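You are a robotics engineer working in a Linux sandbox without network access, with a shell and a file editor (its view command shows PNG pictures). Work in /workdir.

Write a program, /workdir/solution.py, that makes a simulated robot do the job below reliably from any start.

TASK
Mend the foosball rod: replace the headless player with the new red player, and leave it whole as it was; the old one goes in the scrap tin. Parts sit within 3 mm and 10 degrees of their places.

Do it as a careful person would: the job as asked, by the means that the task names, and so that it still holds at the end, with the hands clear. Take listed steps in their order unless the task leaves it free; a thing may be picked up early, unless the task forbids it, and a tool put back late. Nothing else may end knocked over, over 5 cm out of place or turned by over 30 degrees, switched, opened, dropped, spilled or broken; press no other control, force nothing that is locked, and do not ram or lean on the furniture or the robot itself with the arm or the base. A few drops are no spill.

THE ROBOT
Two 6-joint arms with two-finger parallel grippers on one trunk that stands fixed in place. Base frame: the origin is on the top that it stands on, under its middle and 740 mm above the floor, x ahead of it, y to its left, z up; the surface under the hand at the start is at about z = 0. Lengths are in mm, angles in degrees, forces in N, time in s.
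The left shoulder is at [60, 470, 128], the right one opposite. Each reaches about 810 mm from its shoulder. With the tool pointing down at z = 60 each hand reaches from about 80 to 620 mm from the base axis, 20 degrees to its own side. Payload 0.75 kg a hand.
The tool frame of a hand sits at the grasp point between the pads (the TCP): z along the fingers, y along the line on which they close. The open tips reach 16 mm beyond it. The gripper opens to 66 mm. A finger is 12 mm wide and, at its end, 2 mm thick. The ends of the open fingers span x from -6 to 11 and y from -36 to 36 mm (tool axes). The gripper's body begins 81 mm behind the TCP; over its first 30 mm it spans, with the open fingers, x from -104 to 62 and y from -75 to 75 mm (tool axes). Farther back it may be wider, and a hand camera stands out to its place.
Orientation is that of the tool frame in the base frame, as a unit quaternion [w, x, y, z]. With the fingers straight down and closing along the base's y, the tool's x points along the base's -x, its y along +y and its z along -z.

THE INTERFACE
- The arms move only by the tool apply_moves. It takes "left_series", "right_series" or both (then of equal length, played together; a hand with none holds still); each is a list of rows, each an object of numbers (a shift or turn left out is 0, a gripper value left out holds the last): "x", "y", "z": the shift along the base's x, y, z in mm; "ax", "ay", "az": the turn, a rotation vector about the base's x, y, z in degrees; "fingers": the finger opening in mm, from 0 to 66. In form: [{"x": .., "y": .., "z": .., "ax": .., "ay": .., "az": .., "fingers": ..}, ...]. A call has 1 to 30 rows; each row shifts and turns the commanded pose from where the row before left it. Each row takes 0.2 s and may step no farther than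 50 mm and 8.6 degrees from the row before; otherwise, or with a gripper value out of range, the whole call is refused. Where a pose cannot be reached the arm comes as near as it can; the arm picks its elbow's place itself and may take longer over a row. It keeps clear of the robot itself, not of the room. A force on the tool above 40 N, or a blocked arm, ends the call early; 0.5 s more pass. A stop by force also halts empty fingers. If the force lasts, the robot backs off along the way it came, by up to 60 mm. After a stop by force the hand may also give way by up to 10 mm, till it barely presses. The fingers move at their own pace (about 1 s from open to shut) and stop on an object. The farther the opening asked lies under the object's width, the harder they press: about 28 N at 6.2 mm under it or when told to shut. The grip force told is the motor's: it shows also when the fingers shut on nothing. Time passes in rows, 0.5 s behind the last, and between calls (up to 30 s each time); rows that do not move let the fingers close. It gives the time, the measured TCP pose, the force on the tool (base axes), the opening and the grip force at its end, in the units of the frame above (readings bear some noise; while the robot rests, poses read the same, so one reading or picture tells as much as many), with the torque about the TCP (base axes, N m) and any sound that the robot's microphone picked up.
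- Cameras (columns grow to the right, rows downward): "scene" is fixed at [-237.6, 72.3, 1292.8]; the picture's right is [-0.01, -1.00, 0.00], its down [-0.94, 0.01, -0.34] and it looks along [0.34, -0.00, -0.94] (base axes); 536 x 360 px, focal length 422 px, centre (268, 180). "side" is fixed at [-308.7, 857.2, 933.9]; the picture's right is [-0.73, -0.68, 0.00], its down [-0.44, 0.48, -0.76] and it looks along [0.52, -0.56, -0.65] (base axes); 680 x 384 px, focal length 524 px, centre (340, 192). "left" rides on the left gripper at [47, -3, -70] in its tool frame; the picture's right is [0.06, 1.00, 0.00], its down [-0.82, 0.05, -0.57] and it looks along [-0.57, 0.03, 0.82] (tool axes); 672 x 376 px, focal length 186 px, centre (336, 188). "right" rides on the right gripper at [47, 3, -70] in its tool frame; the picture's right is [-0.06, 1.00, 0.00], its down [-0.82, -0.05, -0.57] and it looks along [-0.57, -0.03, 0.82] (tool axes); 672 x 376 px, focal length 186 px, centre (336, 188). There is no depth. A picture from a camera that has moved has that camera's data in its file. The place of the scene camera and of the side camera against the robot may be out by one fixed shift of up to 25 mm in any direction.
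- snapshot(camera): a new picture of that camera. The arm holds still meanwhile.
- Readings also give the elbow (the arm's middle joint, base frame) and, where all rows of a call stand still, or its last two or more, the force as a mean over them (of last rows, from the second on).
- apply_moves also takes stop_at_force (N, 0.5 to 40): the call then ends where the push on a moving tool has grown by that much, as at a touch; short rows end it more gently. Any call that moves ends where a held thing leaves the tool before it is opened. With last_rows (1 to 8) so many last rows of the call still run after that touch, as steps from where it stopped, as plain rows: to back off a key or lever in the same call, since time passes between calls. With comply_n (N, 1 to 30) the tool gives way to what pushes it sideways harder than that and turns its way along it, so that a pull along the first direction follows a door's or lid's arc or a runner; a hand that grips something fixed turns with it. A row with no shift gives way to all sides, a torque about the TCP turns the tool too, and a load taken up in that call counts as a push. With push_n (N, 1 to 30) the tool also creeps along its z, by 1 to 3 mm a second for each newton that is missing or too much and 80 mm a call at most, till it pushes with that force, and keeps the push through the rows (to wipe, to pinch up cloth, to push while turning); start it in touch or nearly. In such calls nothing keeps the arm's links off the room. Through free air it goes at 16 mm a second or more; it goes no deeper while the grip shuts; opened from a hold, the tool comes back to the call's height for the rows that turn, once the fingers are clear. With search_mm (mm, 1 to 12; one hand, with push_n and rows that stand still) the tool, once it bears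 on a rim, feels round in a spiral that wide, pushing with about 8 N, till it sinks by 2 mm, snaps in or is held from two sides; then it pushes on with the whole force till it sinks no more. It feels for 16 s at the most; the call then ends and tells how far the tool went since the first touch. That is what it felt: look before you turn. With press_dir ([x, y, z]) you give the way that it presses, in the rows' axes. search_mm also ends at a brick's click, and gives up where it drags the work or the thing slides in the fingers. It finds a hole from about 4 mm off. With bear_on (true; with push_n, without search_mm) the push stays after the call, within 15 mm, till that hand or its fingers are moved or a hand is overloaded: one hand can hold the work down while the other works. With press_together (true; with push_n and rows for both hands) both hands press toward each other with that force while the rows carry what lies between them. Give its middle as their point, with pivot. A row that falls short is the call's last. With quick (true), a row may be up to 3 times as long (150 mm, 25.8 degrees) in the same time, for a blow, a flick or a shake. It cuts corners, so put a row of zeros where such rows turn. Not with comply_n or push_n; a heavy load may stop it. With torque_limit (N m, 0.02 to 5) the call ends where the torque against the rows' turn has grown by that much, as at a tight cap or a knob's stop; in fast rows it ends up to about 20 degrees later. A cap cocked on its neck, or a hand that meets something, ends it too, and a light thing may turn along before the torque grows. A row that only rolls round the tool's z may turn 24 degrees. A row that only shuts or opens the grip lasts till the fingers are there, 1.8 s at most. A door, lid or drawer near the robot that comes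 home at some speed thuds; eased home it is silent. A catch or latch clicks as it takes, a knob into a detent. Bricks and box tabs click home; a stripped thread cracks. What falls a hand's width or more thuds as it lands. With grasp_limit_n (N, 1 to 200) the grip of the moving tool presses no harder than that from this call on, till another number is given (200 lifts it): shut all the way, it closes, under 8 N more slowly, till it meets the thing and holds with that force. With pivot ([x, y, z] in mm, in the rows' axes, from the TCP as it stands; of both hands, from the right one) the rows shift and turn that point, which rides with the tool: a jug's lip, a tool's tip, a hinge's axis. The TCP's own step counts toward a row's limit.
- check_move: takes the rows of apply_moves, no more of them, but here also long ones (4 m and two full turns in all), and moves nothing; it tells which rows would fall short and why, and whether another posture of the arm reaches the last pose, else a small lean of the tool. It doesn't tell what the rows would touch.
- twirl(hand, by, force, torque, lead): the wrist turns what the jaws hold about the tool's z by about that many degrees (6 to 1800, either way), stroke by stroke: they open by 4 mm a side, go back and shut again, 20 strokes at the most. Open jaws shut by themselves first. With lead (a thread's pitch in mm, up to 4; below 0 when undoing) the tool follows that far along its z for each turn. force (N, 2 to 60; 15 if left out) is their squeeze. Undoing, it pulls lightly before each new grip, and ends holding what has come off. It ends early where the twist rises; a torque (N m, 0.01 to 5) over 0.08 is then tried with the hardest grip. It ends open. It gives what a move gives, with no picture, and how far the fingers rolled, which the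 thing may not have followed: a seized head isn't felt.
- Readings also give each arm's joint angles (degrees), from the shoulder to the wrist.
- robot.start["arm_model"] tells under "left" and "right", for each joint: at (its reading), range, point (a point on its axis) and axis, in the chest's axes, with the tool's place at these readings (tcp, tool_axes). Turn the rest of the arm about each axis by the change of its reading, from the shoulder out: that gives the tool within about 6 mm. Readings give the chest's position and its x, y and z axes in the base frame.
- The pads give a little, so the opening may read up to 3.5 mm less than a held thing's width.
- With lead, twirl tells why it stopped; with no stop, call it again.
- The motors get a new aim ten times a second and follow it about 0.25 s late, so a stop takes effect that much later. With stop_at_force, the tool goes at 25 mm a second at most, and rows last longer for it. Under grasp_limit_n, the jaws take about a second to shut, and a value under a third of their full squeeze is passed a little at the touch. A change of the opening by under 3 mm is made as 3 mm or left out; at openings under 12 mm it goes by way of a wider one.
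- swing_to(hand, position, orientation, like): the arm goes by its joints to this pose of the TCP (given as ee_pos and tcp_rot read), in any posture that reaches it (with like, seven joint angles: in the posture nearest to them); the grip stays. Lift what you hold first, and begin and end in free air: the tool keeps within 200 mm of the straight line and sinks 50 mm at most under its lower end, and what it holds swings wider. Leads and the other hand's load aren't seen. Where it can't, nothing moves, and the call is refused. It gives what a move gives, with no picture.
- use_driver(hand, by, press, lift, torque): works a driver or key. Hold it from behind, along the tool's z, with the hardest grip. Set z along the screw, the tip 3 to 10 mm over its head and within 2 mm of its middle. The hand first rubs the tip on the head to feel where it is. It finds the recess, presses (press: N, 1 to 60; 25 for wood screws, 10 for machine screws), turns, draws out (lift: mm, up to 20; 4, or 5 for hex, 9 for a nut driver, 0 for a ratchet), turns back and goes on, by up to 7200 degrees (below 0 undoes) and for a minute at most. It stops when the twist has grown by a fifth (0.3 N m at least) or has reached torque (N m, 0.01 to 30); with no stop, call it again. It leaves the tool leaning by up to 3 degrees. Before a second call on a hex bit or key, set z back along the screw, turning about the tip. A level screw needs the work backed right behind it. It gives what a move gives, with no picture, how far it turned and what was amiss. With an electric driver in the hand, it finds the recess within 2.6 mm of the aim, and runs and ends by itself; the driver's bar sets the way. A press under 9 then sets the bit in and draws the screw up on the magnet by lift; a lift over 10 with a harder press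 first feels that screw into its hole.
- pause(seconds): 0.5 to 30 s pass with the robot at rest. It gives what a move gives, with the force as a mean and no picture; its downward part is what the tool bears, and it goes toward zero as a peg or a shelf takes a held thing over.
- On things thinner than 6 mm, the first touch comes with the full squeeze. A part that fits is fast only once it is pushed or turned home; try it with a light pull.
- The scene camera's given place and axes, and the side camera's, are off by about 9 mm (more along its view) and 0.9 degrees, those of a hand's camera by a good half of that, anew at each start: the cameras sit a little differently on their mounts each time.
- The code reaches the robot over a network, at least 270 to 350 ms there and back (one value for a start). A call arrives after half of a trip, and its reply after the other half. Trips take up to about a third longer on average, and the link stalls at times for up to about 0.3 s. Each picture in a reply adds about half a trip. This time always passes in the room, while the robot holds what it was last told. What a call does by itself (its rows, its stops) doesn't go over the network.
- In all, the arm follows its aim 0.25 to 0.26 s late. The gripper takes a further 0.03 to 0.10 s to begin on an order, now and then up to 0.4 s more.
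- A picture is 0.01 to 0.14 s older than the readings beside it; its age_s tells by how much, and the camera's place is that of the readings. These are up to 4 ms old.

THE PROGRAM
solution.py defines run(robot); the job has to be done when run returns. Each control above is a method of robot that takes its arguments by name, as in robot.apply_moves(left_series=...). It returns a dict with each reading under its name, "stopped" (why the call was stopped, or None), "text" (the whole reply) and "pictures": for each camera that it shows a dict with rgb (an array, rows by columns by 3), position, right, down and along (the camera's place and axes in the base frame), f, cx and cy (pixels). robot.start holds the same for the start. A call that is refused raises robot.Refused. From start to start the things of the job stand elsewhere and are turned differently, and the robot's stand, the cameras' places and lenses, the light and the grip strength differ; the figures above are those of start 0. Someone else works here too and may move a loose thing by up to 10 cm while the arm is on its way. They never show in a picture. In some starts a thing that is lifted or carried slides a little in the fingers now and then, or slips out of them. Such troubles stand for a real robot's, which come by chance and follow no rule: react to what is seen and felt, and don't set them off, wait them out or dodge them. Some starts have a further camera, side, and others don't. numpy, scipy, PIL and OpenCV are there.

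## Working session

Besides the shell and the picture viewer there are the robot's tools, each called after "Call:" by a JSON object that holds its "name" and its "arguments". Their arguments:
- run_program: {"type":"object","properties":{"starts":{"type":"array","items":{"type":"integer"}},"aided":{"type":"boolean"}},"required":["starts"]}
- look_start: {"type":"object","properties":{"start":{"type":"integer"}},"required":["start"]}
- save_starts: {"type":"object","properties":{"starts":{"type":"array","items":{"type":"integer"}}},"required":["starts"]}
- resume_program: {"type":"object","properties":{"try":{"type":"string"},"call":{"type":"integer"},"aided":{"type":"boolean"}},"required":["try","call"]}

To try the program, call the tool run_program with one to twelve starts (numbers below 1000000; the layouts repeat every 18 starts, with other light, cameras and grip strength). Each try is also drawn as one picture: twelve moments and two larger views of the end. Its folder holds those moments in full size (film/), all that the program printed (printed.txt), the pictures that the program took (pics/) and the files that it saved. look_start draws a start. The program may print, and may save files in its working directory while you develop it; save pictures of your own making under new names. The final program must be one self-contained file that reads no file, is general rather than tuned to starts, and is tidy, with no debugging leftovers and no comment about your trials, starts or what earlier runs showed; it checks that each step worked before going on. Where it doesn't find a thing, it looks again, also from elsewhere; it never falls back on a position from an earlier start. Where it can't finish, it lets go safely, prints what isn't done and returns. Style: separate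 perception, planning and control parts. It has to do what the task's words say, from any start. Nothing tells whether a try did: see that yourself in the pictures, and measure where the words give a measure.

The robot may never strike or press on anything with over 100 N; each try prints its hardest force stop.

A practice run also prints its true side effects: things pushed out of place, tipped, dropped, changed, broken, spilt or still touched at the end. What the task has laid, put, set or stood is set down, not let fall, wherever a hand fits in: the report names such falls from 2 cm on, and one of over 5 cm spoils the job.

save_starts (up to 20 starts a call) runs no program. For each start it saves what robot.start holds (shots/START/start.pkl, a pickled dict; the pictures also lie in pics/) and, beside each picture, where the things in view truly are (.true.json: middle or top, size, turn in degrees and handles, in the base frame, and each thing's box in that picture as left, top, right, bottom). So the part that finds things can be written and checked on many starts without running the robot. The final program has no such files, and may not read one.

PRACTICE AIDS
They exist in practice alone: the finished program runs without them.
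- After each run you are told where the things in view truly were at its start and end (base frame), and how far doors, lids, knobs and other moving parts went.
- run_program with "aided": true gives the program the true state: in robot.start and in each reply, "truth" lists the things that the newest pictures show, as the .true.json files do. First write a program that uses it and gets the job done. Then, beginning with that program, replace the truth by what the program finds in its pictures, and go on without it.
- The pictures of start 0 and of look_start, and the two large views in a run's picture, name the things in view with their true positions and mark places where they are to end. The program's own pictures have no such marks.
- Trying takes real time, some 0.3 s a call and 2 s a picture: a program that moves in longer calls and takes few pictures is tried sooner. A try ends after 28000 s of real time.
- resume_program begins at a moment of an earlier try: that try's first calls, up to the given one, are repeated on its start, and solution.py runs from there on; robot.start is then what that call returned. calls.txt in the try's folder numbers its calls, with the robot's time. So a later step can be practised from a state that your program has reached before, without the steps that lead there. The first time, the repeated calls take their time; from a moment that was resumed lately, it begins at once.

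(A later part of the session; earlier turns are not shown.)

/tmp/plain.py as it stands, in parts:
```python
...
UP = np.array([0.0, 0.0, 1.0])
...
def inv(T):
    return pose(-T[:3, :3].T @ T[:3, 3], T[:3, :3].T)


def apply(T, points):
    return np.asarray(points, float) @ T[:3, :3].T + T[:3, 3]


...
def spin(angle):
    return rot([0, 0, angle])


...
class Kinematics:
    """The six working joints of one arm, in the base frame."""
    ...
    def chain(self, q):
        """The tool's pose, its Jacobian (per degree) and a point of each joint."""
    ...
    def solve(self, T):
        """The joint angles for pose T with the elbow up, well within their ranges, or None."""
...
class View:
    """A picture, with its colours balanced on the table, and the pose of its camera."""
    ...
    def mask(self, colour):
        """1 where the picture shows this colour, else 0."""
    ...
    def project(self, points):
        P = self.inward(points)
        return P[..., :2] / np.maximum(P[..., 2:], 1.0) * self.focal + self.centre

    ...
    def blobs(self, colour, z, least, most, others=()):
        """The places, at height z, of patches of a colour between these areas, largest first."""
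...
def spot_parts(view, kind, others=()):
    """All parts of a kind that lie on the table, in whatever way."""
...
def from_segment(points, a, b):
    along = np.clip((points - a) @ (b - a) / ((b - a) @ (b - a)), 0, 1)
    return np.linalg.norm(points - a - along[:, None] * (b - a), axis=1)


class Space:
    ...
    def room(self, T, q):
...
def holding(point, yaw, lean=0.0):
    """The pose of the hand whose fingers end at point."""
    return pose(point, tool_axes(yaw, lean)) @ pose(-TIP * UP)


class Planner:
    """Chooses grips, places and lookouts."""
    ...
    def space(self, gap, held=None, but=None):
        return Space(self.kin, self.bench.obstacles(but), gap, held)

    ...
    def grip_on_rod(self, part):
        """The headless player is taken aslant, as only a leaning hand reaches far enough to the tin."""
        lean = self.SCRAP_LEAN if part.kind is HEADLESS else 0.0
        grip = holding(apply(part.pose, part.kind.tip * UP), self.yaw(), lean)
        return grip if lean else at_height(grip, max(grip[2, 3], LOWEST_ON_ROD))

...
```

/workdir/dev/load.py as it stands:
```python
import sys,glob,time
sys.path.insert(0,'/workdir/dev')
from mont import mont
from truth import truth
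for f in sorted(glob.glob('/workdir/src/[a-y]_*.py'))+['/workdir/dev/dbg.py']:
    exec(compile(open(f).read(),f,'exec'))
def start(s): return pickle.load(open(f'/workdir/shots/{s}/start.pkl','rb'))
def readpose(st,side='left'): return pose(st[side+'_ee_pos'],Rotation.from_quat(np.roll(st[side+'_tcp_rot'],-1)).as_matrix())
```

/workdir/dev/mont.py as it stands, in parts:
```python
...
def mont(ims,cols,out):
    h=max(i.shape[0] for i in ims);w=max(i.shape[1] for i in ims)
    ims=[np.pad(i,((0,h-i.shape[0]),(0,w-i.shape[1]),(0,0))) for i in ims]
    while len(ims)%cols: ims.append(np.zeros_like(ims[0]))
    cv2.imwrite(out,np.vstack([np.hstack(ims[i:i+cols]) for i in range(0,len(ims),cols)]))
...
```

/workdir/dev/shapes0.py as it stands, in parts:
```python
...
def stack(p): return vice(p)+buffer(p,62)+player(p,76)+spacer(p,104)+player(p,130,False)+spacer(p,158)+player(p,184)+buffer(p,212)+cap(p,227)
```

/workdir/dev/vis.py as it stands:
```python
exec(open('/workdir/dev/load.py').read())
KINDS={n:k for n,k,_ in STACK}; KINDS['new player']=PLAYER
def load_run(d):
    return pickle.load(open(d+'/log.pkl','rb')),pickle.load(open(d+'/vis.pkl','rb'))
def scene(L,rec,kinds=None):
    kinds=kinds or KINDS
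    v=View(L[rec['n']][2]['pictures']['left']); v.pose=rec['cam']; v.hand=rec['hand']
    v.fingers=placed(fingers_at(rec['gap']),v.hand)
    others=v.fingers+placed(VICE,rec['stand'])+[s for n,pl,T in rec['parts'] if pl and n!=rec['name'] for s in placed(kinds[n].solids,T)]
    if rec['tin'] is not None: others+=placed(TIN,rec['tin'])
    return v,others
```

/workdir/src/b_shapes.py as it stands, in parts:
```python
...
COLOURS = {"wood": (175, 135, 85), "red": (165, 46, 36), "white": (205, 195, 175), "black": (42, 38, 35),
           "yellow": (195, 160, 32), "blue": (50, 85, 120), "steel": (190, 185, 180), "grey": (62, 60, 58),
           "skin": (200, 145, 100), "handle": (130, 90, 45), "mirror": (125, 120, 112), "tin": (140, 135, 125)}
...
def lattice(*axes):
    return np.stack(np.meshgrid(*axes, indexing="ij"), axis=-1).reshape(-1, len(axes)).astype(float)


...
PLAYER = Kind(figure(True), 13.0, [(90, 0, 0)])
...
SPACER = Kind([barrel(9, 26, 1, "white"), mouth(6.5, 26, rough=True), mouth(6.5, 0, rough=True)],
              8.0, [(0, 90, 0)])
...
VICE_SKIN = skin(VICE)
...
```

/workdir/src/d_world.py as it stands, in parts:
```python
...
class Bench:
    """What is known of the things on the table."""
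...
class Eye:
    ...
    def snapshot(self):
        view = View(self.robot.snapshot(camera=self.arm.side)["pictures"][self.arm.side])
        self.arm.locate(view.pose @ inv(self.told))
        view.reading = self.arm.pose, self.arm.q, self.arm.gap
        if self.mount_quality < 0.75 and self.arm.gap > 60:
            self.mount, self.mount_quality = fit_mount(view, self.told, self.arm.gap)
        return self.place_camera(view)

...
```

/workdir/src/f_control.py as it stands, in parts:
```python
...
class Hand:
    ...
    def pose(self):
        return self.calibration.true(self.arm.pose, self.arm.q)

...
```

Call:
{"name": "run_program", "arguments": {"starts": [0,16,3,11], "aided": true}}

```text
start 0: the program ran to its end; ended at 186 s after 89 calls; force stops 0; side effects: foot broken is still touched; picture: runs/012_start0/film.png
truly, at the start (base frame, mm): rubber buffer middle [140.0, 100.0, 69.0], turned -90.0 degrees; red player middle [140.0, 112.0, 90.0], turned -90.0 degrees; white spacer middle [140.0, 100.0, 117.0], turned -90.0 degrees; red player middle [145.0, 238.0, 14.0], turned 155.0 degrees; white spacer middle [140.0, 100.0, 171.0], turned -90.0 degrees; red player middle [140.0, 112.0, 197.0], turned -90.0 degrees; rubber buffer middle [140.0, 101.0, 219.0], turned -90.0 degrees; yellow end cap middle [140.0, 100.0, 238.0], turned -90.0 degrees; headless player middle [140.0, 122.0, 144.0], turned -90.0 degrees; foot scrap top [190.0, -170.0, 4.0], turned -90.0 degrees; foosball rod leaflet middle [451.0, 542.0, 133.0], turned -97.0 degrees; stripped foosball game middle [550.0, -320.0, 50.0], turned -94.0 degrees; yellow dip pot middle [50.0, -300.0, 19.0], turned -83.0 degrees; scrap tin middle [190.0, -170.0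, 14.0], turned -90.0 degrees
truly, at the end (base frame, mm): rubber buffer middle [140.0, 100.0, 69.0], turned -90.0 degrees; red player middle [140.0, 112.0, 90.0], turned -90.0 degrees; white spacer middle [140.0, 100.0, 117.0], turned -90.0 degrees; red player middle [145.0, 238.0, 14.0], turned 155.0 degrees; white spacer middle [328.0, 232.0, 13.0], turned -89.0 degrees; red player middle [259.0, 67.0, 14.0], turned -90.0 degrees; rubber buffer middle [3.0, 147.0, 7.0], turned 92.0 degrees; yellow end cap middle [263.0, 157.0, 11.0], turned -90.0 degrees; headless player middle [141.0, 120.0, 276.0], turned -90.0 degrees; foot scrap top [190.0, -170.0, 4.0], turned -90.0 degrees; scrap tin middle [190.0, -170.0, 14.0], turned -90.0 degrees; stripped foosball game middle [550.0, -320.0, 50.0], turned -94.0 degrees; yellow dip pot middle [50.0, -300.0, 19.0], turned -83.0 degrees
headless player: the hand finds no room at the scrap tin
headless player: the hand finds no room at the scrap tin
headless player: the hand finds no room at the scrap tin
headless player: the hand finds no room at the scrap tin
headless player: the hand finds no room at the scrap tin
headless player: the hand finds no room at the scrap tin
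headless player: the hand finds no room at the scrap tin
headless player: the hand finds no room at the scrap tin
headless player: the hand finds no room at the scrap tin
Stopped, as the headless player does not get to its place. Not done: put the headless player in the tin; put the new player on; put the upper spacer on; put the top player on; put the upper buffer on; put the end cap on; press the cap home; check the rod.
robot time 186.1 calls 89 cpu 28

start 16: the program ran to its end; ended at 141 s after 69 calls; force stops 0; side effects: none; picture: runs/012_start16/film.png
truly, at the start (base frame, mm): rubber buffer middle [190.0, 150.0, 69.0], turned -90.0 degrees; red player middle [190.0, 162.0, 90.0], turned -90.0 degrees; white spacer middle [190.0, 150.0, 117.0], turned -90.0 degrees; red player middle [243.0, 29.0, 14.0], turned 78.0 degrees; white spacer middle [190.0, 150.0, 171.0], turned -90.0 degrees; red player middle [190.0, 162.0, 197.0], turned -90.0 degrees; rubber buffer middle [190.0, 151.0, 219.0], turned -90.0 degrees; yellow end cap middle [190.0, 150.0, 238.0], turned -90.0 degrees; headless player middle [190.0, 172.0, 144.0], turned -90.0 degrees; foot scrap top [240.0, -120.0, 4.0], turned -90.0 degrees; yellow dip pot middle [100.0, -250.0, 19.0], turned -83.0 degrees
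truly, at the end (base frame, mm): rubber buffer middle [190.0, 150.0, 69.0], turned -90.0 degrees; red player middle [190.0, 162.0, 90.0], turned -90.0 degrees; white spacer middle [190.0, 150.0, 117.0], turned -90.0 degrees; red player middle [243.0, 29.0, 14.0], turned 78.0 degrees; white spacer middle [189.0, 150.0, 171.0], turned -81.0 degrees; red player middle [312.0, 124.0, 14.0], turned -90.0 degrees; rubber buffer middle [72.0, 165.0, 7.0], turned -94.0 degrees; yellow end cap middle [309.0, 213.0, 11.0], turned -89.0 degrees; headless player middle [191.0, 172.0, 143.0], turned -92.0 degrees; foot scrap top [240.0, -120.0, 4.0], turned -90.0 degrees; scrap tin middle [240.0, -120.0, 14.0], turned -90.0 degrees; yellow dip pot middle [100.0, -250.0, 19.0], turned -83.0 degrees
upper spacer: the arm stopped: stopped in row 10 (left hand): the held thing left the tool; the commanded pose is now the measured one
Stopped, as the hand has no room to take the upper spacer. Not done: take the upper spacer off; put the headless player in the tin; put the new player on; put the upper spacer on; put the top player on; put the upper buffer on; put the end cap on; press the cap home; check the rod.
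robot time 140.2 calls 69 cpu 22

start 3: the program ran to its end; ended at 418 s after 223 calls; force stops 0; side effects: none; picture: runs/012_start3/film.png
truly, at the start (base frame, mm): rubber buffer middle [140.0, 100.0, 69.0], turned -90.0 degrees; red player middle [140.0, 112.0, 90.0], turned -90.0 degrees; white spacer middle [140.0, 100.0, 117.0], turned -90.0 degrees; red player middle [260.0, 76.0, 14.0], turned -51.0 degrees; white spacer middle [140.0, 100.0, 171.0], turned -90.0 degrees; red player middle [140.0, 112.0, 197.0], turned -90.0 degrees; rubber buffer middle [140.0, 101.0, 219.0], turned -90.0 degrees; yellow end cap middle [140.0, 100.0, 238.0], turned -90.0 degrees; headless player middle [140.0, 122.0, 144.0], turned -90.0 degrees; foot scrap top [190.0, -170.0, 4.0], turned -90.0 degrees; stripped foosball game middle [550.0, -320.0, 50.0], turned -94.0 degrees; yellow dip pot middle [50.0, -300.0, 19.0], turned -83.0 degrees
truly, at the end (base frame, mm): rubber buffer middle [140.0, 100.0, 69.0], turned -90.0 degrees; red player middle [140.0, 112.0, 90.0], turned -89.0 degrees; white spacer middle [140.0, 100.0, 117.0], turned -89.0 degrees; red player middle [140.0, 112.0, 144.0], turned -89.0 degrees; white spacer middle [140.0, 101.0, 171.0], turned -83.0 degrees; red player middle [140.0, 112.0, 197.0], turned -87.0 degrees; rubber buffer middle [140.0, 100.0, 218.0], turned 154.0 degrees; yellow end cap middle [140.0, 100.0, 239.0], turned -83.0 degrees; headless player middle [204.0, -151.0, 18.0], turned -138.0 degrees; foot scrap top [190.0, -170.0, 4.0], turned -90.0 degrees; stripped foosball game middle [550.0, -320.0, 50.0], turned -94.0 degrees; yellow dip pot middle [50.0, -300.0, 19.0], turned -83.0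 degrees; scrap tin middle [190.0, -170.0, 14.0], turned -90.0 degrees
robot time 417.2 calls 223 cpu 40

start 11: the program ran to its end; ended at 259 s after 137 calls; force stops 0; side effects: none; picture: runs/012_start11/film.png
truly, at the start (base frame, mm): rubber buffer middle [240.0, 200.0, 69.0], turned -90.0 degrees; red player middle [240.0, 212.0, 90.0], turned -90.0 degrees; white spacer middle [240.0, 200.0, 117.0], turned -90.0 degrees; red player middle [301.0, 310.0, 14.0], turned -106.0 degrees; white spacer middle [240.0, 200.0, 171.0], turned -90.0 degrees; red player middle [240.0, 212.0, 197.0], turned -90.0 degrees; rubber buffer middle [240.0, 201.0, 219.0], turned -90.0 degrees; yellow end cap middle [240.0, 200.0, 238.0], turned -90.0 degrees; headless player middle [240.0, 222.0, 144.0], turned -90.0 degrees; foot scrap top [290.0, -70.0, 4.0], turned -90.0 degrees; yellow dip pot middle [150.0, -200.0, 19.0], turned -83.0 degrees
truly, at the end (base frame, mm): rubber buffer middle [240.0, 200.0, 69.0], turned -90.0 degrees; red player middle [240.0, 212.0, 90.0], turned -90.0 degrees; white spacer middle [240.0, 200.0, 117.0], turned -90.0 degrees; red player middle [240.0, 212.0, 144.0], turned -90.0 degrees; white spacer middle [207.0, 9.0, 13.0], turned -90.0 degrees; red player middle [123.0, 236.0, 14.0], turned -90.0 degrees; rubber buffer middle [359.0, 215.0, 7.0], turned -90.0 degrees; yellow end cap middle [139.0, 123.0, 11.0], turned -90.0 degrees; headless player middle [302.0, -68.0, 18.0], turned -67.0 degrees; foot scrap top [290.0, -70.0, 4.0], turned -90.0 degrees; scrap tin middle [290.0, -70.0, 14.0], turned -90.0 degrees; yellow dip pot middle [150.0, -200.0, 19.0], turned -83.0 degrees
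upper spacer: it has moved
Stopped, as the hand has no room to take the upper spacer. Not done: put the upper spacer on; put the top player on; put the upper buffer on; put the end cap on; press the cap home; check the rod.
robot time 258.8 calls 137 cpu 32
```

```bash
cd /workdir; tail -22 runs/012_start16/trace.txt | cut -c1-220; echo; grep -n "park> ==== upper spacer" -A12 runs/012_start11/trace.txt | cut -c1-200;  tail -9 runs/012_start11/trace.txt | cut -c1-200; echo; grep -n "see_tin\|survey" runs/012_*/trace.txt| cut -c1-250; tail -42 runs/012_start3/trace.txt | cut -c1-200
```

```text
[ 65  135.3 c   21] STOPPED time_s: 135.3
left_ee_pos: [191.8, 149.9, 277.2]
left_tcp_rot: [-0.006, 0.714, 0.7, -0.004]
left_wrist_force: [0.6, -2.0, 2.2]
left_wrist_torque: [0.11, 0.16, 0.01]
left_finger_gap: 0.0
left_finger_force: 23.6
left_joint angles: [67.3, -1.5, 0.0, 82.4, 0.6, 99.6, -23.8]
left_elbow: [80.1, 421.9, 429.1]
right_ee_pos: [300.2, -470.0, 326.5]
right_tcp_rot: [-0.004, -0.002, 1.0, -0.001]
right_wrist_fo
[ 65  135.3 c   21] move! Setback the arm stopped: stopped in row 10 (left hand): the held thing left the tool; the commanded pose is now the measured one
[ 65  135.3 c   21] take! Setback the arm stopped: stopped in row 10 (left hand): the held thing left the tool; the commanded pose is now the measured one
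[ 65  135.3 c   21] recover> ==== upper spacer hand [192.3 152.3 157.8] yaw -91.0 tilt 0.3
[ 67  138.5 c   22] fingers< 40.0 -> 40.0 at [192.8 153.5 277. ] F [-0.2 -2.   1.8]
[ 67  138.5 c   22] search> ==== upper spacer None [192.7 154.2 253.6] yaw -90.7 tilt 0.4
[ 68  140.2 c   22] travel< goal [193.3 184.2 290. ] yaw 89.0 tilt 0.0 miss [-1.   0.2  5.7] rot [-0.6 -0.5 -0.1] F [  5.4 -15.    7.9] gap 66.0
[ 69  140.2 c   22] anchor< True [-0.1  0.  -0.1  0.  -0.   0. ] q 0.79 n 294
[ 69  140.2 c   22] see_on_table< True [-11.3  47.    0. ] yaw -0.0 tilt 0.0 q 0.00 sc 0.61 body 0.71 shown 0.40
[ 69  140.2 c   22] take> ==== upper spacer table [-11.3  47.    0. ] yaw -0.0 tilt 0.0
[ 69  140.2 c   22] take! Trouble the hand has no room to take the upper spacer

93:[ 65  132.6 c   23] park> ==== upper spacer hand [255.3 207.3 157. ] yaw -88.0 tilt 0.5
94-[ 66  137.3 c   24] travel< goal [235.6  86.4  78.2] yaw 92.3 tilt 0.1 miss [-1.   0.4  0.9] rot [ 0.  -0.   0.2] F [ 1.4 -2.2  5.6] gap 16.8
95-[ 67  137.3 c   24] anchor< False [0. 0. 0. 0. 0. 0.] None
96-[ 67  137.3 c   24] see_held< True in_hand [ 0.8 -0.2 22.2] rot [0.  0.6 0. ] pose [234.6  88.   56.6] yaw -87.6 tilt 0.6 q 0.88 sc 0.86 body 0.86 shown 1.00
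97-[ 67  137.3 c   24] sees_bare< True
98-[ 68  140.0 c   24] move< goal [235.7  86.4  29.3] miss [-0.5 -0.7  0.7] rot [ 0.1 -0.2  0.2] F [ 0.9 -3.1  6.1] gap 16.8
99-[ 69  141.4 c   24] move< goal [235.7  86.4  24.3] miss [-0.2  0.7  1.1] rot [ 0.1 -0.2  0. ] F [ 1.1 -2.5  5.6] gap 16.8
100-[ 70  142.9 c   24] move< goal [235.7  86.4  20.8] miss [-0.   0.4  1.1] rot [ 0.1 -0.2  0. ] F [ 0.5 -2.7  5.1] gap 16.8
101-[ 71  144.1 c   24] move< goal [235.7  86.4  18.3] miss [-0.   0.4  3.4] rot [ 0.1 -0.2  0. ] F [-0.3 -1.4 12. ] gap 16.8
102-[ 72  145.9 c   24] fingers< 40.0 -> 39.9 at [236.2  86.7  18.6] F [ 1.  -1.9  5.8]
103-[ 73  148.0 c   24] move< goal [236.2  86.7  71. ] miss [-0.4  0.8 -0.3] rot [0.1 0.1 0.2] F [-0.1  1.9 -8. ] gap 39.9
104-[ 74  148.0 c   24] anchor< False [0. 0. 0. 0. 0. 0.] None
105-[ 74  148.0 c   24] see_on_table< True [236.   87.5   0.2] yaw -87.7 tilt 0.0 q 0.83 sc 0.88 body 0.88 shown 1.00
[133  253.5 c   31] travel< goal [236.   87.5  68. ] yaw 92.3 tilt 0.0 miss [-1.1  0.7 -0.3] rot [-0.1  0.  -0. ] F [-1.5  3.3  2.2] gap 40.5
[134  253.5 c   31] anchor< False [0. 0. 0. 0. 0. 0.] None
[134  253.5 c   32] see_on_table< True [19.7 39.2  0.6] yaw 0.0 tilt 0.0 q 0.00 sc 0.69 body 0.89 shown 0.16
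[134  253.5 c   32] take! Setback it has moved
[134  253.5 c   32] recover> ==== upper spacer table [19.7 39.2  0.6] yaw -87.7 tilt 0.0
[136  257.5 c   32] fingers< 40.0 -> 40.5 at [234.8  88.4  66.8] F [-1.5  3.2  2.3]
[137  258.8 c   32] move< goal [234.8  88.4  71. ] miss [-0.8  0.2  0.9] rot [-0.1 -0.1  0. ] F [-0.6  1.1 -8.3] gap 40.5
[137  258.8 c   32] take> ==== upper spacer table [19.7 39.2  0.6] yaw -87.7 tilt 0.0
[137  258.8 c   32] take! Trouble the hand has no room to take the upper spacer

runs/012_start0/trace.txt:11:[ 10   26.1 c    9] see_tin< True [ 207.9 -166.2   -0.7] yaw 91.5 tilt 0.0
runs/012_start0/trace.txt:12:[ 10   26.1 c   13] survey< stand [146.4 107.5   0. ] yaw -88.3 tilt 0.0 tin [ 207.9 -166.2   -0.7] yaw 91.5 tilt 0.0 new [137.3 251.5  -0.4] yaw 156.4 tilt 0.0 mountq 0.84
runs/012_start11/trace.txt:11:[ 10   26.3 c    9] see_tin< True [320.9 -78.3  -0.1] yaw 92.7 tilt 0.0
runs/012_start11/trace.txt:12:[ 10   26.3 c   15] survey< stand [255.5 206.9   0. ] yaw -87.7 tilt 0.0 tin [320.9 -78.3  -0.1] yaw 92.7 tilt 0.0 new [309.6 307.2  -0.5] yaw -103.0 tilt 0.0 mountq 1.00
runs/012_start16/trace.txt:11:[ 10   26.1 c    8] see_tin< True [ 240.  -124.8   -0.5] yaw 88.8 tilt 0.0
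runs/012_start16/trace.txt:12:[ 10   26.1 c   14] survey< stand [191.9 151.9   0. ] yaw -91.0 tilt 0.0 tin [ 240.  -124.8   -0.5] yaw 88.8 tilt 0.0 new [245.6  40.5  -0.4] yaw 77.0 tilt 0.0 mountq 0.97
runs/012_start3/trace.txt:11:[ 10   25.6 c    8] see_tin< True [ 185.6 -181.4   -1.2] yaw 89.5 tilt 0.0
runs/012_start3/trace.txt:12:[ 10   25.6 c   13] survey< stand [133.4  94.    0. ] yaw -90.4 tilt 0.0 tin [ 185.6 -181.4   -1.2] yaw 89.5 tilt 0.0 new [261.1  59.1  -0.3] yaw -51.0 tilt 0.0 mountq 0.98
[190  365.7 c   37] take> ==== end cap table [254.3 173.5  -0.9] yaw -90.3 tilt 0.0
[191  371.0 c   37] travel< goal [254.3 173.5  68. ] yaw 89.6 tilt 0.0 miss [2.6 0.1 3. ] rot [-0.5  0.7 -0.1] F [ 1.2 -3.3  6.2] gap 42.3
[192  371.0 c   37] anchor< False [0. 0. 0. 0. 0. 0.] None
[192  371.0 c   38] see_on_table< True [253.9 174.7  -1.5] yaw -90.3 tilt 0.0 q 0.96 sc 0.97 body 1.00 shown 1.00
[193  373.5 c   38] move< goal [253.9 174.7  41.5] miss [2.4 1.8 1.5] rot [-0.1  0.2  0. ] F [ 2.8 -2.4  6.4] gap 42.3
[194  373.5 c   38] anchor< False [0. 0. 0. 0. 0. 0.] None
[194  373.5 c   38] see_on_table< True [253.5 173.9  -1.7] yaw -90.3 tilt 0.0 q 1.00 sc 1.00 body 1.00 shown 1.00
[195  376.0 c   38] move< goal [253.5 173.9  20.3] miss [1.2 1.1 0.7] rot [-0.3  0.  -0.3] F [ 3.  -2.8  6. ] gap 42.3
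[196  376.0 c   38] anchor< False [0. 0. 0. 0. 0. 0.] None
[196  376.0 c   38] see_on_table< True [253.7 173.8  -1.4] yaw -90.3 tilt 0.0 q 0.99 sc 0.99 body 1.00 shown 1.00
[197  378.6 c   38] fingers< 0 -> 19.7 at [253.9 175.5  19.8] F [-0.2  2.2  6.5]
[198  378.6 c   38] see_held< True in_hand [-2.5  0.2 21.4] rot [-0.   0.1 -0. ] pose [254.4 173.3  -2. ] yaw -90.7 tilt 0.2 q 0.91 sc 0.95 body 0.97 shown 1.00
[199  381.3 c   38] move< goal [254.2 175.8  76.5] miss [-1.1  0.5  1.7] rot [-0.4 -0.  -0.1] F [-0.7  0.6 -8.9] gap 19.7
[199  381.3 c   38] fit> ==== end cap hand [254.4 173.3  -2. ] yaw -90.7 tilt 0.2
[200  386.0 c   39] travel< goal [133.2  96.6 285.9] yaw 89.6 tilt 0.1 miss [ 0.7 -0.9 -2. ] rot [0.2 0.5 0.1] F [ 1.7 -4.3  7.6] gap 19.7
[201  386.0 c   39] anchor< True [ 0.1 -0.  -0.   0.   0.  -0. ] q 0.77 n 340
[201  386.0 c   39] see_held< True in_hand [-1.6  0.1 20.4] rot [-0.   0.5 -0. ] pose [133.9  94.5 262.1] yaw -90.3 tilt 0.9 q 0.91 sc 0.93 body 0.96 shown 1.00
[202  388.2 c   39] move< goal [133.4  95.8 274.9] miss [0.2 0.7 0.7] rot [-0.3  0.3  0. ] F [  4.5 -17.2   9.9] gap 19.7
[203  389.7 c   39] move< goal [133.4  95.8 268.9] miss [0.2 0.4 0.3] rot [-0.3  0.3  0.1] F [  3.  -16.7   9.5] gap 19.7
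[204  391.2 c   39] move< goal [133.4  95.8 263.9] miss [ 0.1  0.4 -0.5] rot [-0.2  0.4  0.1] F [  3.  -16.9   9.1] gap 19.7
[205  392.7 c   39] move< goal [133.4  95.8 258.9] miss [ 0.7  0.1 -0.1] rot [-0.1  0.2  0.1] F [ 2.1 -9.3  3.5] gap 19.7
[206  394.0 c   39] move< goal [133.4  95.8 255.9] miss [0.8 0.2 0.9] rot [-0.2 -0.   0.2] F [  3.3 -17.    8.9] gap 19.7
[207  395.5 c   39] move< goal [133.4  95.8 252.9] miss [0.3 0.  2.9] rot [-0.7 -0.2  0.2] F [  2.5 -17.5  10.6] gap 19.7
[208  395.5 c   39] see_held< True in_hand [-1.3 -0.  20. ] rot [-0.   0.6 -0. ] pose [133.8  94.4 235.3] yaw -90.2 tilt 0.5 q 0.89 sc 0.90 body 0.96 shown 1.00
[209  397.4 c   39] move< goal [133.5  95.5 254. ] miss [ 0.1 -0.1 -0. ] rot [ 0.1 -0.   0.2] F [ -2.6  16.2 -10.2] gap 19.7
[210  398.9 c   39] move< goal [133.5  95.5 249. ] miss [-0.2 -0.1  0.7] rot [ 0.   0.1 -0. ] F [  3.  -18.5   8.8] gap 19.7
[211  400.4 c   39] move< goal [133.5  95.5 245.5] miss [-0.2 -0.5  2. ] rot [-0.4  0.  -0.2] F [  3.2 -18.2   9.3] gap 19.7
[212  402.2 c   39] fingers< 42.7 -> 42.9 at [133.1  95.3 247.3] F [  2.7 -12.7   5. ]
[213  403.9 c   39] move< goal [133.1  95.3 278.5] miss [ 0.2 -0.4  1.1] rot [-0.1 -0.   0. ] F [ -3.3  15.4 -11. ] gap 42.9
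[214  403.9 c   40] anchor< True [ 0.1 -0.1 -0.   0.   0.  -0. ] q 0.69 n 363
[214  403.9 c   40] see_on_rod< True [133.7  93.4 228.2] yaw -90.4 tilt 0.0 q 0.98 sc 0.99 body 1.00 shown 1.00
[214  403.9 c   40] press_home> ==== end cap rod [133.7  93.4 228.2] yaw -90.4 tilt 0.0
[215  406.0 c   40] move< goal [133.7  93.4 278.2] miss [0.4 0.2 0.6] rot [-0.1  0.  -0.3] F [ -3.6  16.5 -10.4] gap 7.8
[216  407.5 c   40] move< goal [133.7  93.4 271.2] miss [ 0.3 -0.4  0.7] rot [ 0.1  0.1 -0.3] F [  3.4 -17.7   8.7] gap 7.8
[217  409.0 c   40] move< goal [133.7  93.4 266.2] miss [ 0.1 -0.   0.6] rot [ 0.1  0.1 -0.2] F [  3.3 -18.5   9.5] gap 7.8
[218  410.4 c   40] move< goal [133.7  93.4 262.2] miss [0.1 0.4 3.3] rot [-0.3  0.1 -0.2] F [  3.2 -17.6  12.4] gap 7.8
[219  411.9 c   40] move< goal [133.7  93.4 258.2] miss [0.1 0.4 7.3] rot [-1.2 -0.2 -0.1] F [ 2.1 -9.7 25.6] gap 7.8
[220  413.6 c   40] move< goal [133.7  93.4 296.2] miss [ 0.3 -0.2  1.6] rot [-0.1  0.1 -0.1] F [ -2.9  15.9 -12.7] gap 39.7
[221  413.6 c   40] anchor< True [ 0.  -0.1  0.1  0.   0.  -0. ] q 0.79 n 366
[221  413.6 c   40] see_on_rod< True [133.7  93.8 228.1] yaw -90.4 tilt 0.0 q 0.96 sc 0.99 body 0.99 shown 1.00
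[222  417.2 c   40] travel< goal [112.3 115.4 320. ] yaw 134.6 tilt 0.0 miss [-1.3  1.4  2.2] rot [-0.4 -0.2 -0.1] F [  2.2 -13.3   6.9] gap 65.8
[223  417.2 c   40] anchor< True [ 0.2 -0.1  0.1  0.   0.  -0.1] q 0.83 n 371
```

```bash
cd /workdir; grep -n "TEXT\|see_on_rod" runs/012_start3/trace.txt | head -4 | cut -c1-150; cat > solution.py <<'EOF'
def run(robot):
    def mv(**k):
        r=robot.apply_moves(**k); print({a:b for a,b in k.items() if a!='left_series'},k['left_series'][0], r['left_finger_gap'], r['left_ee_pos'], r['left_wrist_force'], r.get('left_mean force'), r['stopped'], [l for l in r['text'].splitlines() if 'heard' in l]); return r
    def snap():
        r=robot.snapshot(camera='left')
        print([ (t['centre'],t['foot_top_z'],t['tilt']) for t in r['truth'] if 'cap' in t['name']])
    snap()
    for i in range(9):
        r=mv(left_series=[{'z':-2.0},{'x':0},{'x':0}])
        if r['stopped']: break
    snap()
    mv(left_series=[{'z':15.0},{'z':15.0},{'x':0},{'x':0}])
    snap()
EOF
cat > dev/t19.py <<'EOF'
exec(open('/workdir/dev/vis.py').read())
ims=[]
for d,n in (('runs/012_start11',134),('runs/012_start16',69)):
    L,V=load_run(d)
    ims.append(cv2.resize(np.ascontiguousarray(L[n][2]['pictures']['left']['rgb'][:,:,::-1]),None,fx=1.6,fy=1.6))
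mont(ims,1,'/tmp/m.png')
EOF
python3 dev/t19.py
```

```text
16:[ 12   33.5 c   14] see_on_rod< True [133.4  94.  227.2] yaw -90.4 tilt 0.0 q 0.98 sc 0.99 body 0.99 shown 1.00
19:[ 14   36.5 c   14] see_on_rod< True [133.4  93.8 227.3] yaw -90.4 tilt 0.0 q 0.84 sc 0.98 body 0.99 shown 1.00
22:[ 17   41.8 c   14] TEXT heard: pop
40:[ 28   62.3 c   16] see_on_rod< True [133.4  94.3 211.9] yaw -90.4 tilt 0.0 q 1.00 sc 0.93 body 0.93 shown 0.76
```

Call:
{"name": "resume_program", "arguments": {"try": "012_start3", "call": 217, "aided": true}}

```text
start 3: the program ran to its end; ended at 426 s after 13 calls; force stops 0; side effects: none; picture: runs/013_start3/film.png
truly, at the start (base frame, mm): rubber buffer middle [140.0, 100.0, 69.0], turned -90.0 degrees; red player middle [140.0, 112.0, 90.0], turned -90.0 degrees; white spacer middle [140.0, 100.0, 117.0], turned -90.0 degrees; red player middle [260.0, 76.0, 14.0], turned -51.0 degrees; white spacer middle [140.0, 100.0, 171.0], turned -90.0 degrees; red player middle [140.0, 112.0, 197.0], turned -90.0 degrees; rubber buffer middle [140.0, 101.0, 219.0], turned -90.0 degrees; yellow end cap middle [140.0, 100.0, 238.0], turned -90.0 degrees; headless player middle [140.0, 122.0, 144.0], turned -90.0 degrees; foot scrap top [190.0, -170.0, 4.0], turned -90.0 degrees; stripped foosball game middle [550.0, -320.0, 50.0], turned -94.0 degrees; yellow dip pot middle [50.0, -300.0, 19.0], turned -83.0 degrees
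truly, at the end (base frame, mm): rubber buffer middle [140.0, 100.0, 69.0], turned -90.0 degrees; red player middle [140.0, 112.0, 90.0], turned -89.0 degrees; white spacer middle [140.0, 100.0, 117.0], turned -89.0 degrees; red player middle [140.0, 112.0, 144.0], turned -89.0 degrees; white spacer middle [140.0, 101.0, 171.0], turned -83.0 degrees; red player middle [140.0, 112.0, 197.0], turned -87.0 degrees; rubber buffer middle [140.0, 100.0, 218.0], turned 154.0 degrees; yellow end cap middle [140.0, 100.0, 239.0], turned -84.0 degrees; headless player middle [204.0, -151.0, 18.0], turned -138.0 degrees; foot scrap top [190.0, -170.0, 4.0], turned -90.0 degrees; scrap tin middle [190.0, -170.0, 14.0], turned -90.0 degrees; stripped foosball game middle [550.0, -320.0, 50.0], turned -94.0 degrees; yellow dip pot middle [50.0, -300.0, 19.0], turned -83.0 degrees
[([140.0, 100.0, 239.0], [228.0, 250.0], 0)]
{} {'z': -2.0} 7.8 [148.2, 95.8, 265.2] [3.1, -17.2, 10.4] [2.87, -17.78, 10.03] None []
{} {'z': -2.0} 7.8 [148.2, 96.2, 265.1] [2.2, -17.1, 10.6] [2.28, -17.23, 11.04] None []
{} {'z': -2.0} 7.8 [148.1, 96.7, 264.9] [3.7, -16.7, 12.8] [3.66, -16.96, 12.52] None []
{} {'z': -2.0} 7.8 [148.1, 96.8, 264.9] [3.7, -16.5, 13.6] [3.23, -16.43, 14.49] None []
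{} {'z': -2.0} 7.8 [148.1, 96.9, 264.9] [2.8, -15.3, 14.8] [3.09, -15.68, 15.99] None []
{} {'z': -2.0} 7.8 [148.1, 97.2, 264.9] [1.6, -14.7, 16.8] [2.05, -15.88, 17.68] None []
{} {'z': -2.0} 7.8 [148.2, 97.8, 265.1] [3.8, -16.2, 18.9] [3.09, -15.74, 19.39] None []
{} {'z': -2.0} 7.8 [148.2, 98.0, 265.0] [2.9, -14.7, 20.6] [2.78, -15.7, 20.71] None []
{} {'z': -2.0} 7.8 [148.1, 98.2, 265.0] [3.5, -14.9, 23.1] [2.68, -15.38, 22.5] None []
[([140.0, 101.0, 239.0], [228.0, 251.0], 3)]
{} {'z': 15.0} 7.8 [147.1, 101.8, 286.0] [-2.9, 14.9, -12.3] [-3.02, 15.22, -11.04] None []
[([140.0, 100.0, 239.0], [228.0, 250.0], 0)]
```

View /tmp/m.png

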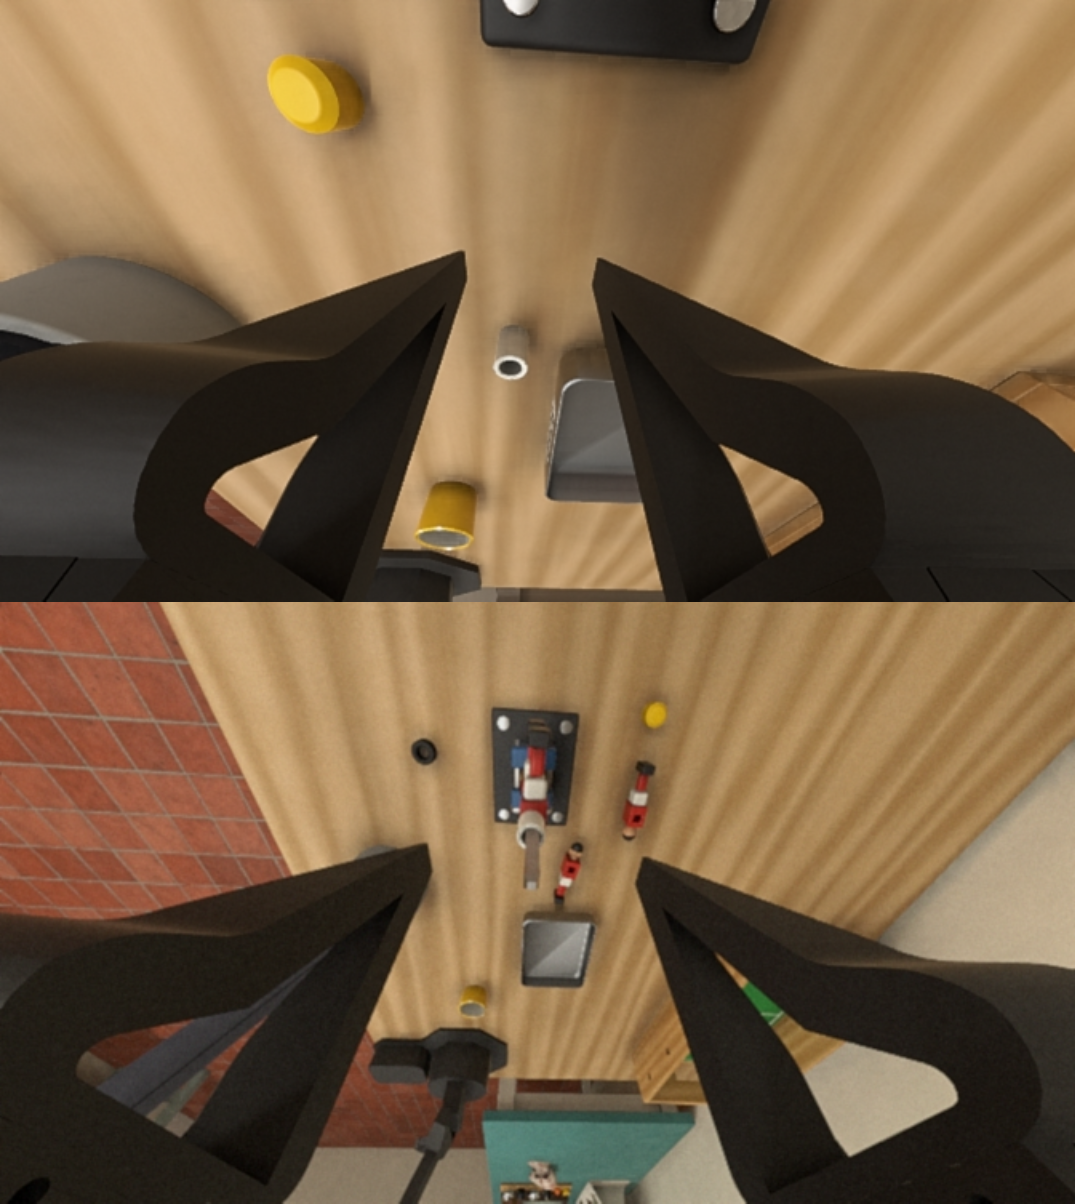

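```bash
cd /workdir; cat > solution.py <<'EOF'
def run(robot):
    def mv(**k):
        r=robot.apply_moves(**k); print({a:b for a,b in k.items() if a!='left_series'},k['left_series'][0], r['left_finger_gap'], r['left_ee_pos'], r['left_wrist_force'], r['stopped'], [l for l in r['text'].splitlines()[18:] if 'chest' not in l and 'allow' not in l and 'right_' not in l]); return r
    def snap():
        r=robot.snapshot(camera='left')
        print([ (t['centre'],t['foot_top_z'],t['tilt']) for t in r['truth'] if 'cap' in t['name']])
    mv(left_series=[{'z':-2.0},{'x':0},{'x':0}])
    for n in (10,18,24,30):
        r=mv(left_series=[{'x':0}]*8,push_n=n); snap()
    for i in range(4):
        r=mv(left_series=[{'z':-5.0},{'x':0},{'x':0}])
        if r['stopped']: break
    snap()
    mv(left_series=[{'z':15.0},{'z':15.0},{'z':15.0},{'x':0},{'x':0}])
    snap()
EOF
```

```text
(no output)
```

Call:
{"name": "resume_program", "arguments": {"try": "012_start3", "call": 217, "aided": true}}

```text
start 3: the program ran to its end; ended at 430 s after 16 calls; force stops 2, the hardest at 40 N; side effects: none; picture: runs/014_start3/film.png
truly, at the start (base frame, mm): rubber buffer middle [140.0, 100.0, 69.0], turned -90.0 degrees; red player middle [140.0, 112.0, 90.0], turned -90.0 degrees; white spacer middle [140.0, 100.0, 117.0], turned -90.0 degrees; red player middle [260.0, 76.0, 14.0], turned -51.0 degrees; white spacer middle [140.0, 100.0, 171.0], turned -90.0 degrees; red player middle [140.0, 112.0, 197.0], turned -90.0 degrees; rubber buffer middle [140.0, 101.0, 219.0], turned -90.0 degrees; yellow end cap middle [140.0, 100.0, 238.0], turned -90.0 degrees; headless player middle [140.0, 122.0, 144.0], turned -90.0 degrees; foot scrap top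 [190.0, -170.0, 4.0], turned -90.0 degrees; stripped foosball game middle [550.0, -320.0, 50.0], turned -94.0 degrees; yellow dip pot middle [50.0, -300.0, 19.0], turned -83.0 degrees
truly, at the end (base frame, mm): rubber buffer middle [140.0, 100.0, 69.0], turned -90.0 degrees; red player middle [140.0, 112.0, 90.0], turned -89.0 degrees; white spacer middle [140.0, 100.0, 117.0], turned -89.0 degrees; red player middle [140.0, 112.0, 144.0], turned -89.0 degrees; white spacer middle [140.0, 101.0, 171.0], turned -83.0 degrees; red player middle [140.0, 112.0, 197.0], turned -87.0 degrees; rubber buffer middle [140.0, 100.0, 218.0], turned 154.0 degrees; yellow end cap middle [140.0, 100.0, 238.0], turned -87.0 degrees; headless player middle [204.0, -151.0, 18.0], turned -138.0 degrees; foot scrap top [190.0, -170.0, 4.0], turned -90.0 degrees; scrap tin middle [190.0, -170.0, 14.0], turned -90.0 degrees; stripped foosball game middle [550.0, -320.0, 50.0], turned -94.0 degrees; yellow dip pot middle [50.0, -300.0, 19.0], turned -83.0 degrees
{} {'z': -2.0} 7.8 [148.3, 95.6, 264.9] [2.4, -16.9, 10.1] None []
{'push_n': 10} {'x': 0} 7.8 [148.3, 97.6, 264.9] [1.3, -15.9, 21.1] None []
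[([140.0, 101.0, 239.0], [228.0, 251.0], 2)]
{'push_n': 18} {'x': 0} 7.8 [148.2, 98.8, 264.1] [2.2, -13.3, 29.8] None ['heard: snap']
[([140.0, 101.0, 238.0], [227.0, 250.0], 3)]
{'push_n': 24} {'x': 0} 7.8 [148.3, 98.8, 264.0] [-0.5, 0.7, -2.3] stopped in row 5 (left hand): the force on the tool passed its limit at 40 N (the readings are from after the stop); the commanded pose is now the measured one ['stops so far: 1, the hardest at 40 N', 'stopped in row 5 (left hand): the force on the tool passed its limit at 40 N (the readings are from after the stop); the commanded pose is now the measured one']
[([140.0, 100.0, 238.0], [227.0, 250.0], 2)]
{'push_n': 30} {'x': 0} 7.8 [148.2, 100.4, 264.4] [-3.2, 11.0, -8.7] stopped in row 7 (left hand): the force on the tool passed its limit at 40 N (the readings are from after the stop); the commanded pose is now the measured one ['stops so far: 2, the hardest at 40 N', 'stopped in row 7 (left hand): the force on the tool passed its limit at 40 N (the readings are from after the stop); the commanded pose is now the measured one']
[([140.0, 100.0, 238.0], [227.0, 249.0], 0)]
{} {'z': -5.0} 7.8 [148.3, 99.4, 264.2] [-0.1, -6.5, 14.7] None ['stops so far: 2, the hardest at 40 N']
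{} {'z': -5.0} 7.8 [148.2, 99.6, 264.2] [1.0, -8.7, 20.1] None ['stops so far: 2, the hardest at 40 N']
{} {'z': -5.0} 7.8 [148.1, 99.9, 264.3] [2.2, -6.5, 23.8] None ['stops so far: 2, the hardest at 40 N']
{} {'z': -5.0} 7.8 [148.0, 100.3, 264.3] [1.2, -7.3, 29.2] None ['stops so far: 2, the hardest at 40 N']
[([140.0, 100.0, 238.0], [227.0, 249.0], 0)]
{} {'z': 15.0} 7.8 [147.7, 101.3, 291.1] [-3.4, 14.1, -11.0] None ['stops so far: 2, the hardest at 40 N']
[([140.0, 100.0, 238.0], [227.0, 249.0], 0)]
```

```bash
cd /workdir; python3 - <<'EOF'
import pickle
L=pickle.load(open('runs/012_start3/log.pkl','rb'))
print(L[17][2].keys()); print(L[17][2].get('heard'))
print(L[0][2]['arm_model']['left'])
EOF
cat > dev/t20.py <<'EOF'
exec(open('/workdir/dev/vis.py').read())
st=start(0); kin=Kinematics(st['arm_model']['left'],pose(st['chest position'],np.array(st['chest axes']).T))
print(kin.reach, kin.wrist, kin.shoulder)
for stand,tin in (((146.4,107.5,-88.3),(207.9,-166.2,91.5)),((133.4,94,-90.4),(185.6,-181.4,89.5))):
    b=Bench(pose([*stand[:2],0],spin(stand[2]))); b.tin=pose([*tin[:2],0],spin(tin[2]))
    for p in b.stack[3:]: p.place=None
    part=b.stack[3]; P=Planner(kin,b); part.in_hand=inv(P.grip_on_rod(part))@part.pose
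    sp=P.space(30,part)
    rod=apply(b.stand,VICE_SKIN)
    for lean in (25,35,45,55):
      part.in_hand=inv(holding(apply(part.pose,11*UP),P.yaw(),lean))@part.pose
      row=[]
      for yaw in range(-150,-20,15):
        best=None
        for x,y in lattice((-30,-15,0,15),(-15,0,15)):
            turn=spin(yaw); c=part.kind.corners@turn.T; lo,hi=c.min(0),c.max(0)
            spot=apply(b.tin,[-x,y,4])-[*(lo+hi)[:2]/2,lo[2]]
            T=pose(spot,turn)@inv(part.in_hand); q=kin.solve(T)
            if q is None: continue
            s,e,w=kin.chain(q)[2][[1,2,4]]
            link=from_segment(rod,e,w).min(); r=sp.room(T,q)
            if best is None or r>best[0]: best=(r,link)
        row.append('   -   ' if best is None else f'{best[0]:3.0f}/{best[1]:3.0f}')
      print(lean,*row)
EOF
python3 dev/t20.py
```

```text
dict_keys(['stopped', 'text', 'time_s', 'left_ee_pos', 'left_tcp_rot', 'left_wrist_force', 'left_wrist_torque', 'left_finger_gap', 'left_finger_force', 'left_joint angles', 'left_elbow', 'right_ee_pos', 'right_tcp_rot', 'right_wrist_force', 'right_wrist_torque', 'right_finger_gap', 'right_finger_force', 'right_joint angles', 'right_elbow', "left joints allow a turn about the tool's z of", 'chest position', 'chest axes', 'heard', 'truth', 'pictures'])
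pop
{'at': [48.87, 0.76, 0.0, 54.13, 0.1, 125.54, 48.79], 'range': [[-175.0, 175.0], [-104.0, 70.0], [0.0, 0.0], [2.0, 178.0], [-175.0, 175.0], [-105.0, 126.0], [-175.0, 175.0]], 'point': [[60.0, 470.0, -48.0], [60.0, 470.0, 0.0], [60.0, 470.0, 0.0], [101.8, 422.2, 299.2], [209.4, 298.9, 414.2], [263.2, 237.3, 471.7], [262.6, 237.8, 367.0]], 'axis': [[0.0, 0.0, -1.0], [0.7533, 0.6577, 0.0], [0.0, 0.0, 0.0], [0.7533, 0.6577, 0.0], [-0.5381, 0.6162, -0.5751], [0.7539, 0.6569, -0.0015], [0.006, -0.0047, 1.0]], 'slides': [False, False, False, False, False, False, False], 'tcp': [262.1, 238.2, 272.0], 'tool_axes': [[-1.0, 0.0017, 0.0052], [0.0017, 1.0, 0.0047], [-0.0052, 0.0047, -1.0]]}
593.7347665236571 [  -0.12    0.04 -199.7 ] [ 60.1 470.  128. ]
25    -    -17/ 25  -5/ 37 -13/ 29 -21/ 21 -26/ 16 -20/ 22 -13/ 29  -6/ 36
35    -      9/ 53   4/ 53   0/ 42 -15/ 27 -27/ 15 -13/ 29   2/ 44   5/ 54
45    -      6/ 57   5/ 56   1/ 43 -12/ 30 -28/ 14  -6/ 36   4/ 46   7/ 59
55    -     -1/ 93  -1/ 82  -1/ 49  -6/ 36    -     -1/ 41  -1/ 43  -1/ 63
25    -       -    -14/ 28 -13/ 29 -25/ 17 -32/ 10 -23/ 19 -14/ 28    -   
35    -     10/ 53   3/ 53  -2/ 40 -18/ 24 -28/ 14 -12/ 30   2/ 44   4/ 54
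45    -      6/ 58   5/ 55   0/ 48 -14/ 28 -26/ 16  -3/ 39   5/ 47   7/ 61
55    -     -1/ 94  -1/ 82   0/ 47  -9/ 33 -24/ 18  -1/ 45  -1/ 46  -1/ 64
```

```bash
cd /workdir; ls runs/012_start3/film/; ls shots/3/pics shots/0/pics; python3 - <<'EOF'
import cv2,glob
print([ (f,cv2.imread(f).shape) for f in sorted(glob.glob('/workdir/runs/012_start3/film/*'))][:3])
EOF
```

```text
00_0s.png
01_26s.png
02_46s.png
03_68s.png
04_89s.png
05_126s.png
06_152s.png
07_196s.png
08_236s.png
09_299s.png
10_350s.png
11_418s.png
shots/0/pics:
000_left.json
000_left.png
000_left.true.json
000_right.json
000_right.png
000_right.true.json
000_scene.json
000_scene.png
000_scene.true.json
000_side.json
000_side.png
000_side.true.json

shots/3/pics:
000_left.json
000_left.png
000_left.true.json
000_right.json
000_right.png
000_right.true.json
000_scene.json
000_scene.png
000_scene.true.json
000_side.json
000_side.png
000_side.true.json
[('/workdir/runs/012_start3/film/00_0s.png', (400, 640, 3)), ('/workdir/runs/012_start3/film/01_26s.png', (400, 640, 3)), ('/workdir/runs/012_start3/film/02_46s.png', (400, 640, 3))]
```

```bash
cd /workdir; cat > dev/t21.py <<'EOF'
exec(open('/workdir/dev/vis.py').read())
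ims=[]
for d in ('runs/010_start7','runs/012_start3'):
    L,V=load_run(d)
    for r in [r for r in V if r['name']=='new player'][1:4:2]:
        v,o=scene(L,r); U=v.project(apply(r['after'],PLAYER.corners)); lo=np.maximum(U.min(0)-12,0).astype(int); hi=(U.max(0)+12).astype(int)
        im=L[r['n']][2]['pictures']['left']['rgb'][lo[1]:hi[1],lo[0]:hi[0],::-1]
        ims.append(cv2.resize(np.ascontiguousarray(im),None,fx=600/im.shape[0],fy=600/im.shape[0],interpolation=cv2.INTER_CUBIC))
L,V=load_run('runs/012_start11'); r=V[-1]; v,o=scene(L,r)
lab=np.array([COLOURS[n] for n in View.LABELS],np.uint8); v.mask('white')
ims.append(cv2.resize(lab[v.labels][180:260,290:380,::-1],None,fx=6,fy=6,interpolation=cv2.INTER_NEAREST))
print(v.blobs('white',13,0.2*18*26,4*18*26,o))
for s in spot_parts(v,SPACER,o): print(s.pose[:3,3],s.pose[2,2],s.merit,s.quality,s.score,s.body,s.shown)
mont(ims,5,'/tmp/m.png')
EOF
python3 dev/t21.py
```

```text
[[ 214.86 -547.79   13.  ]
 [ 170.41 -294.21   13.  ]
 [  22.21   41.3    13.  ]
 [ 229.33    6.5    13.  ]
 [ 262.99  -59.12   13.  ]]
[19.26 39.1   0.41] 0.9999999999954478 0.7432029641271968 0.3838724247261641 0.862868233827713 0.9872773885726929 0.6895306859205776
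```

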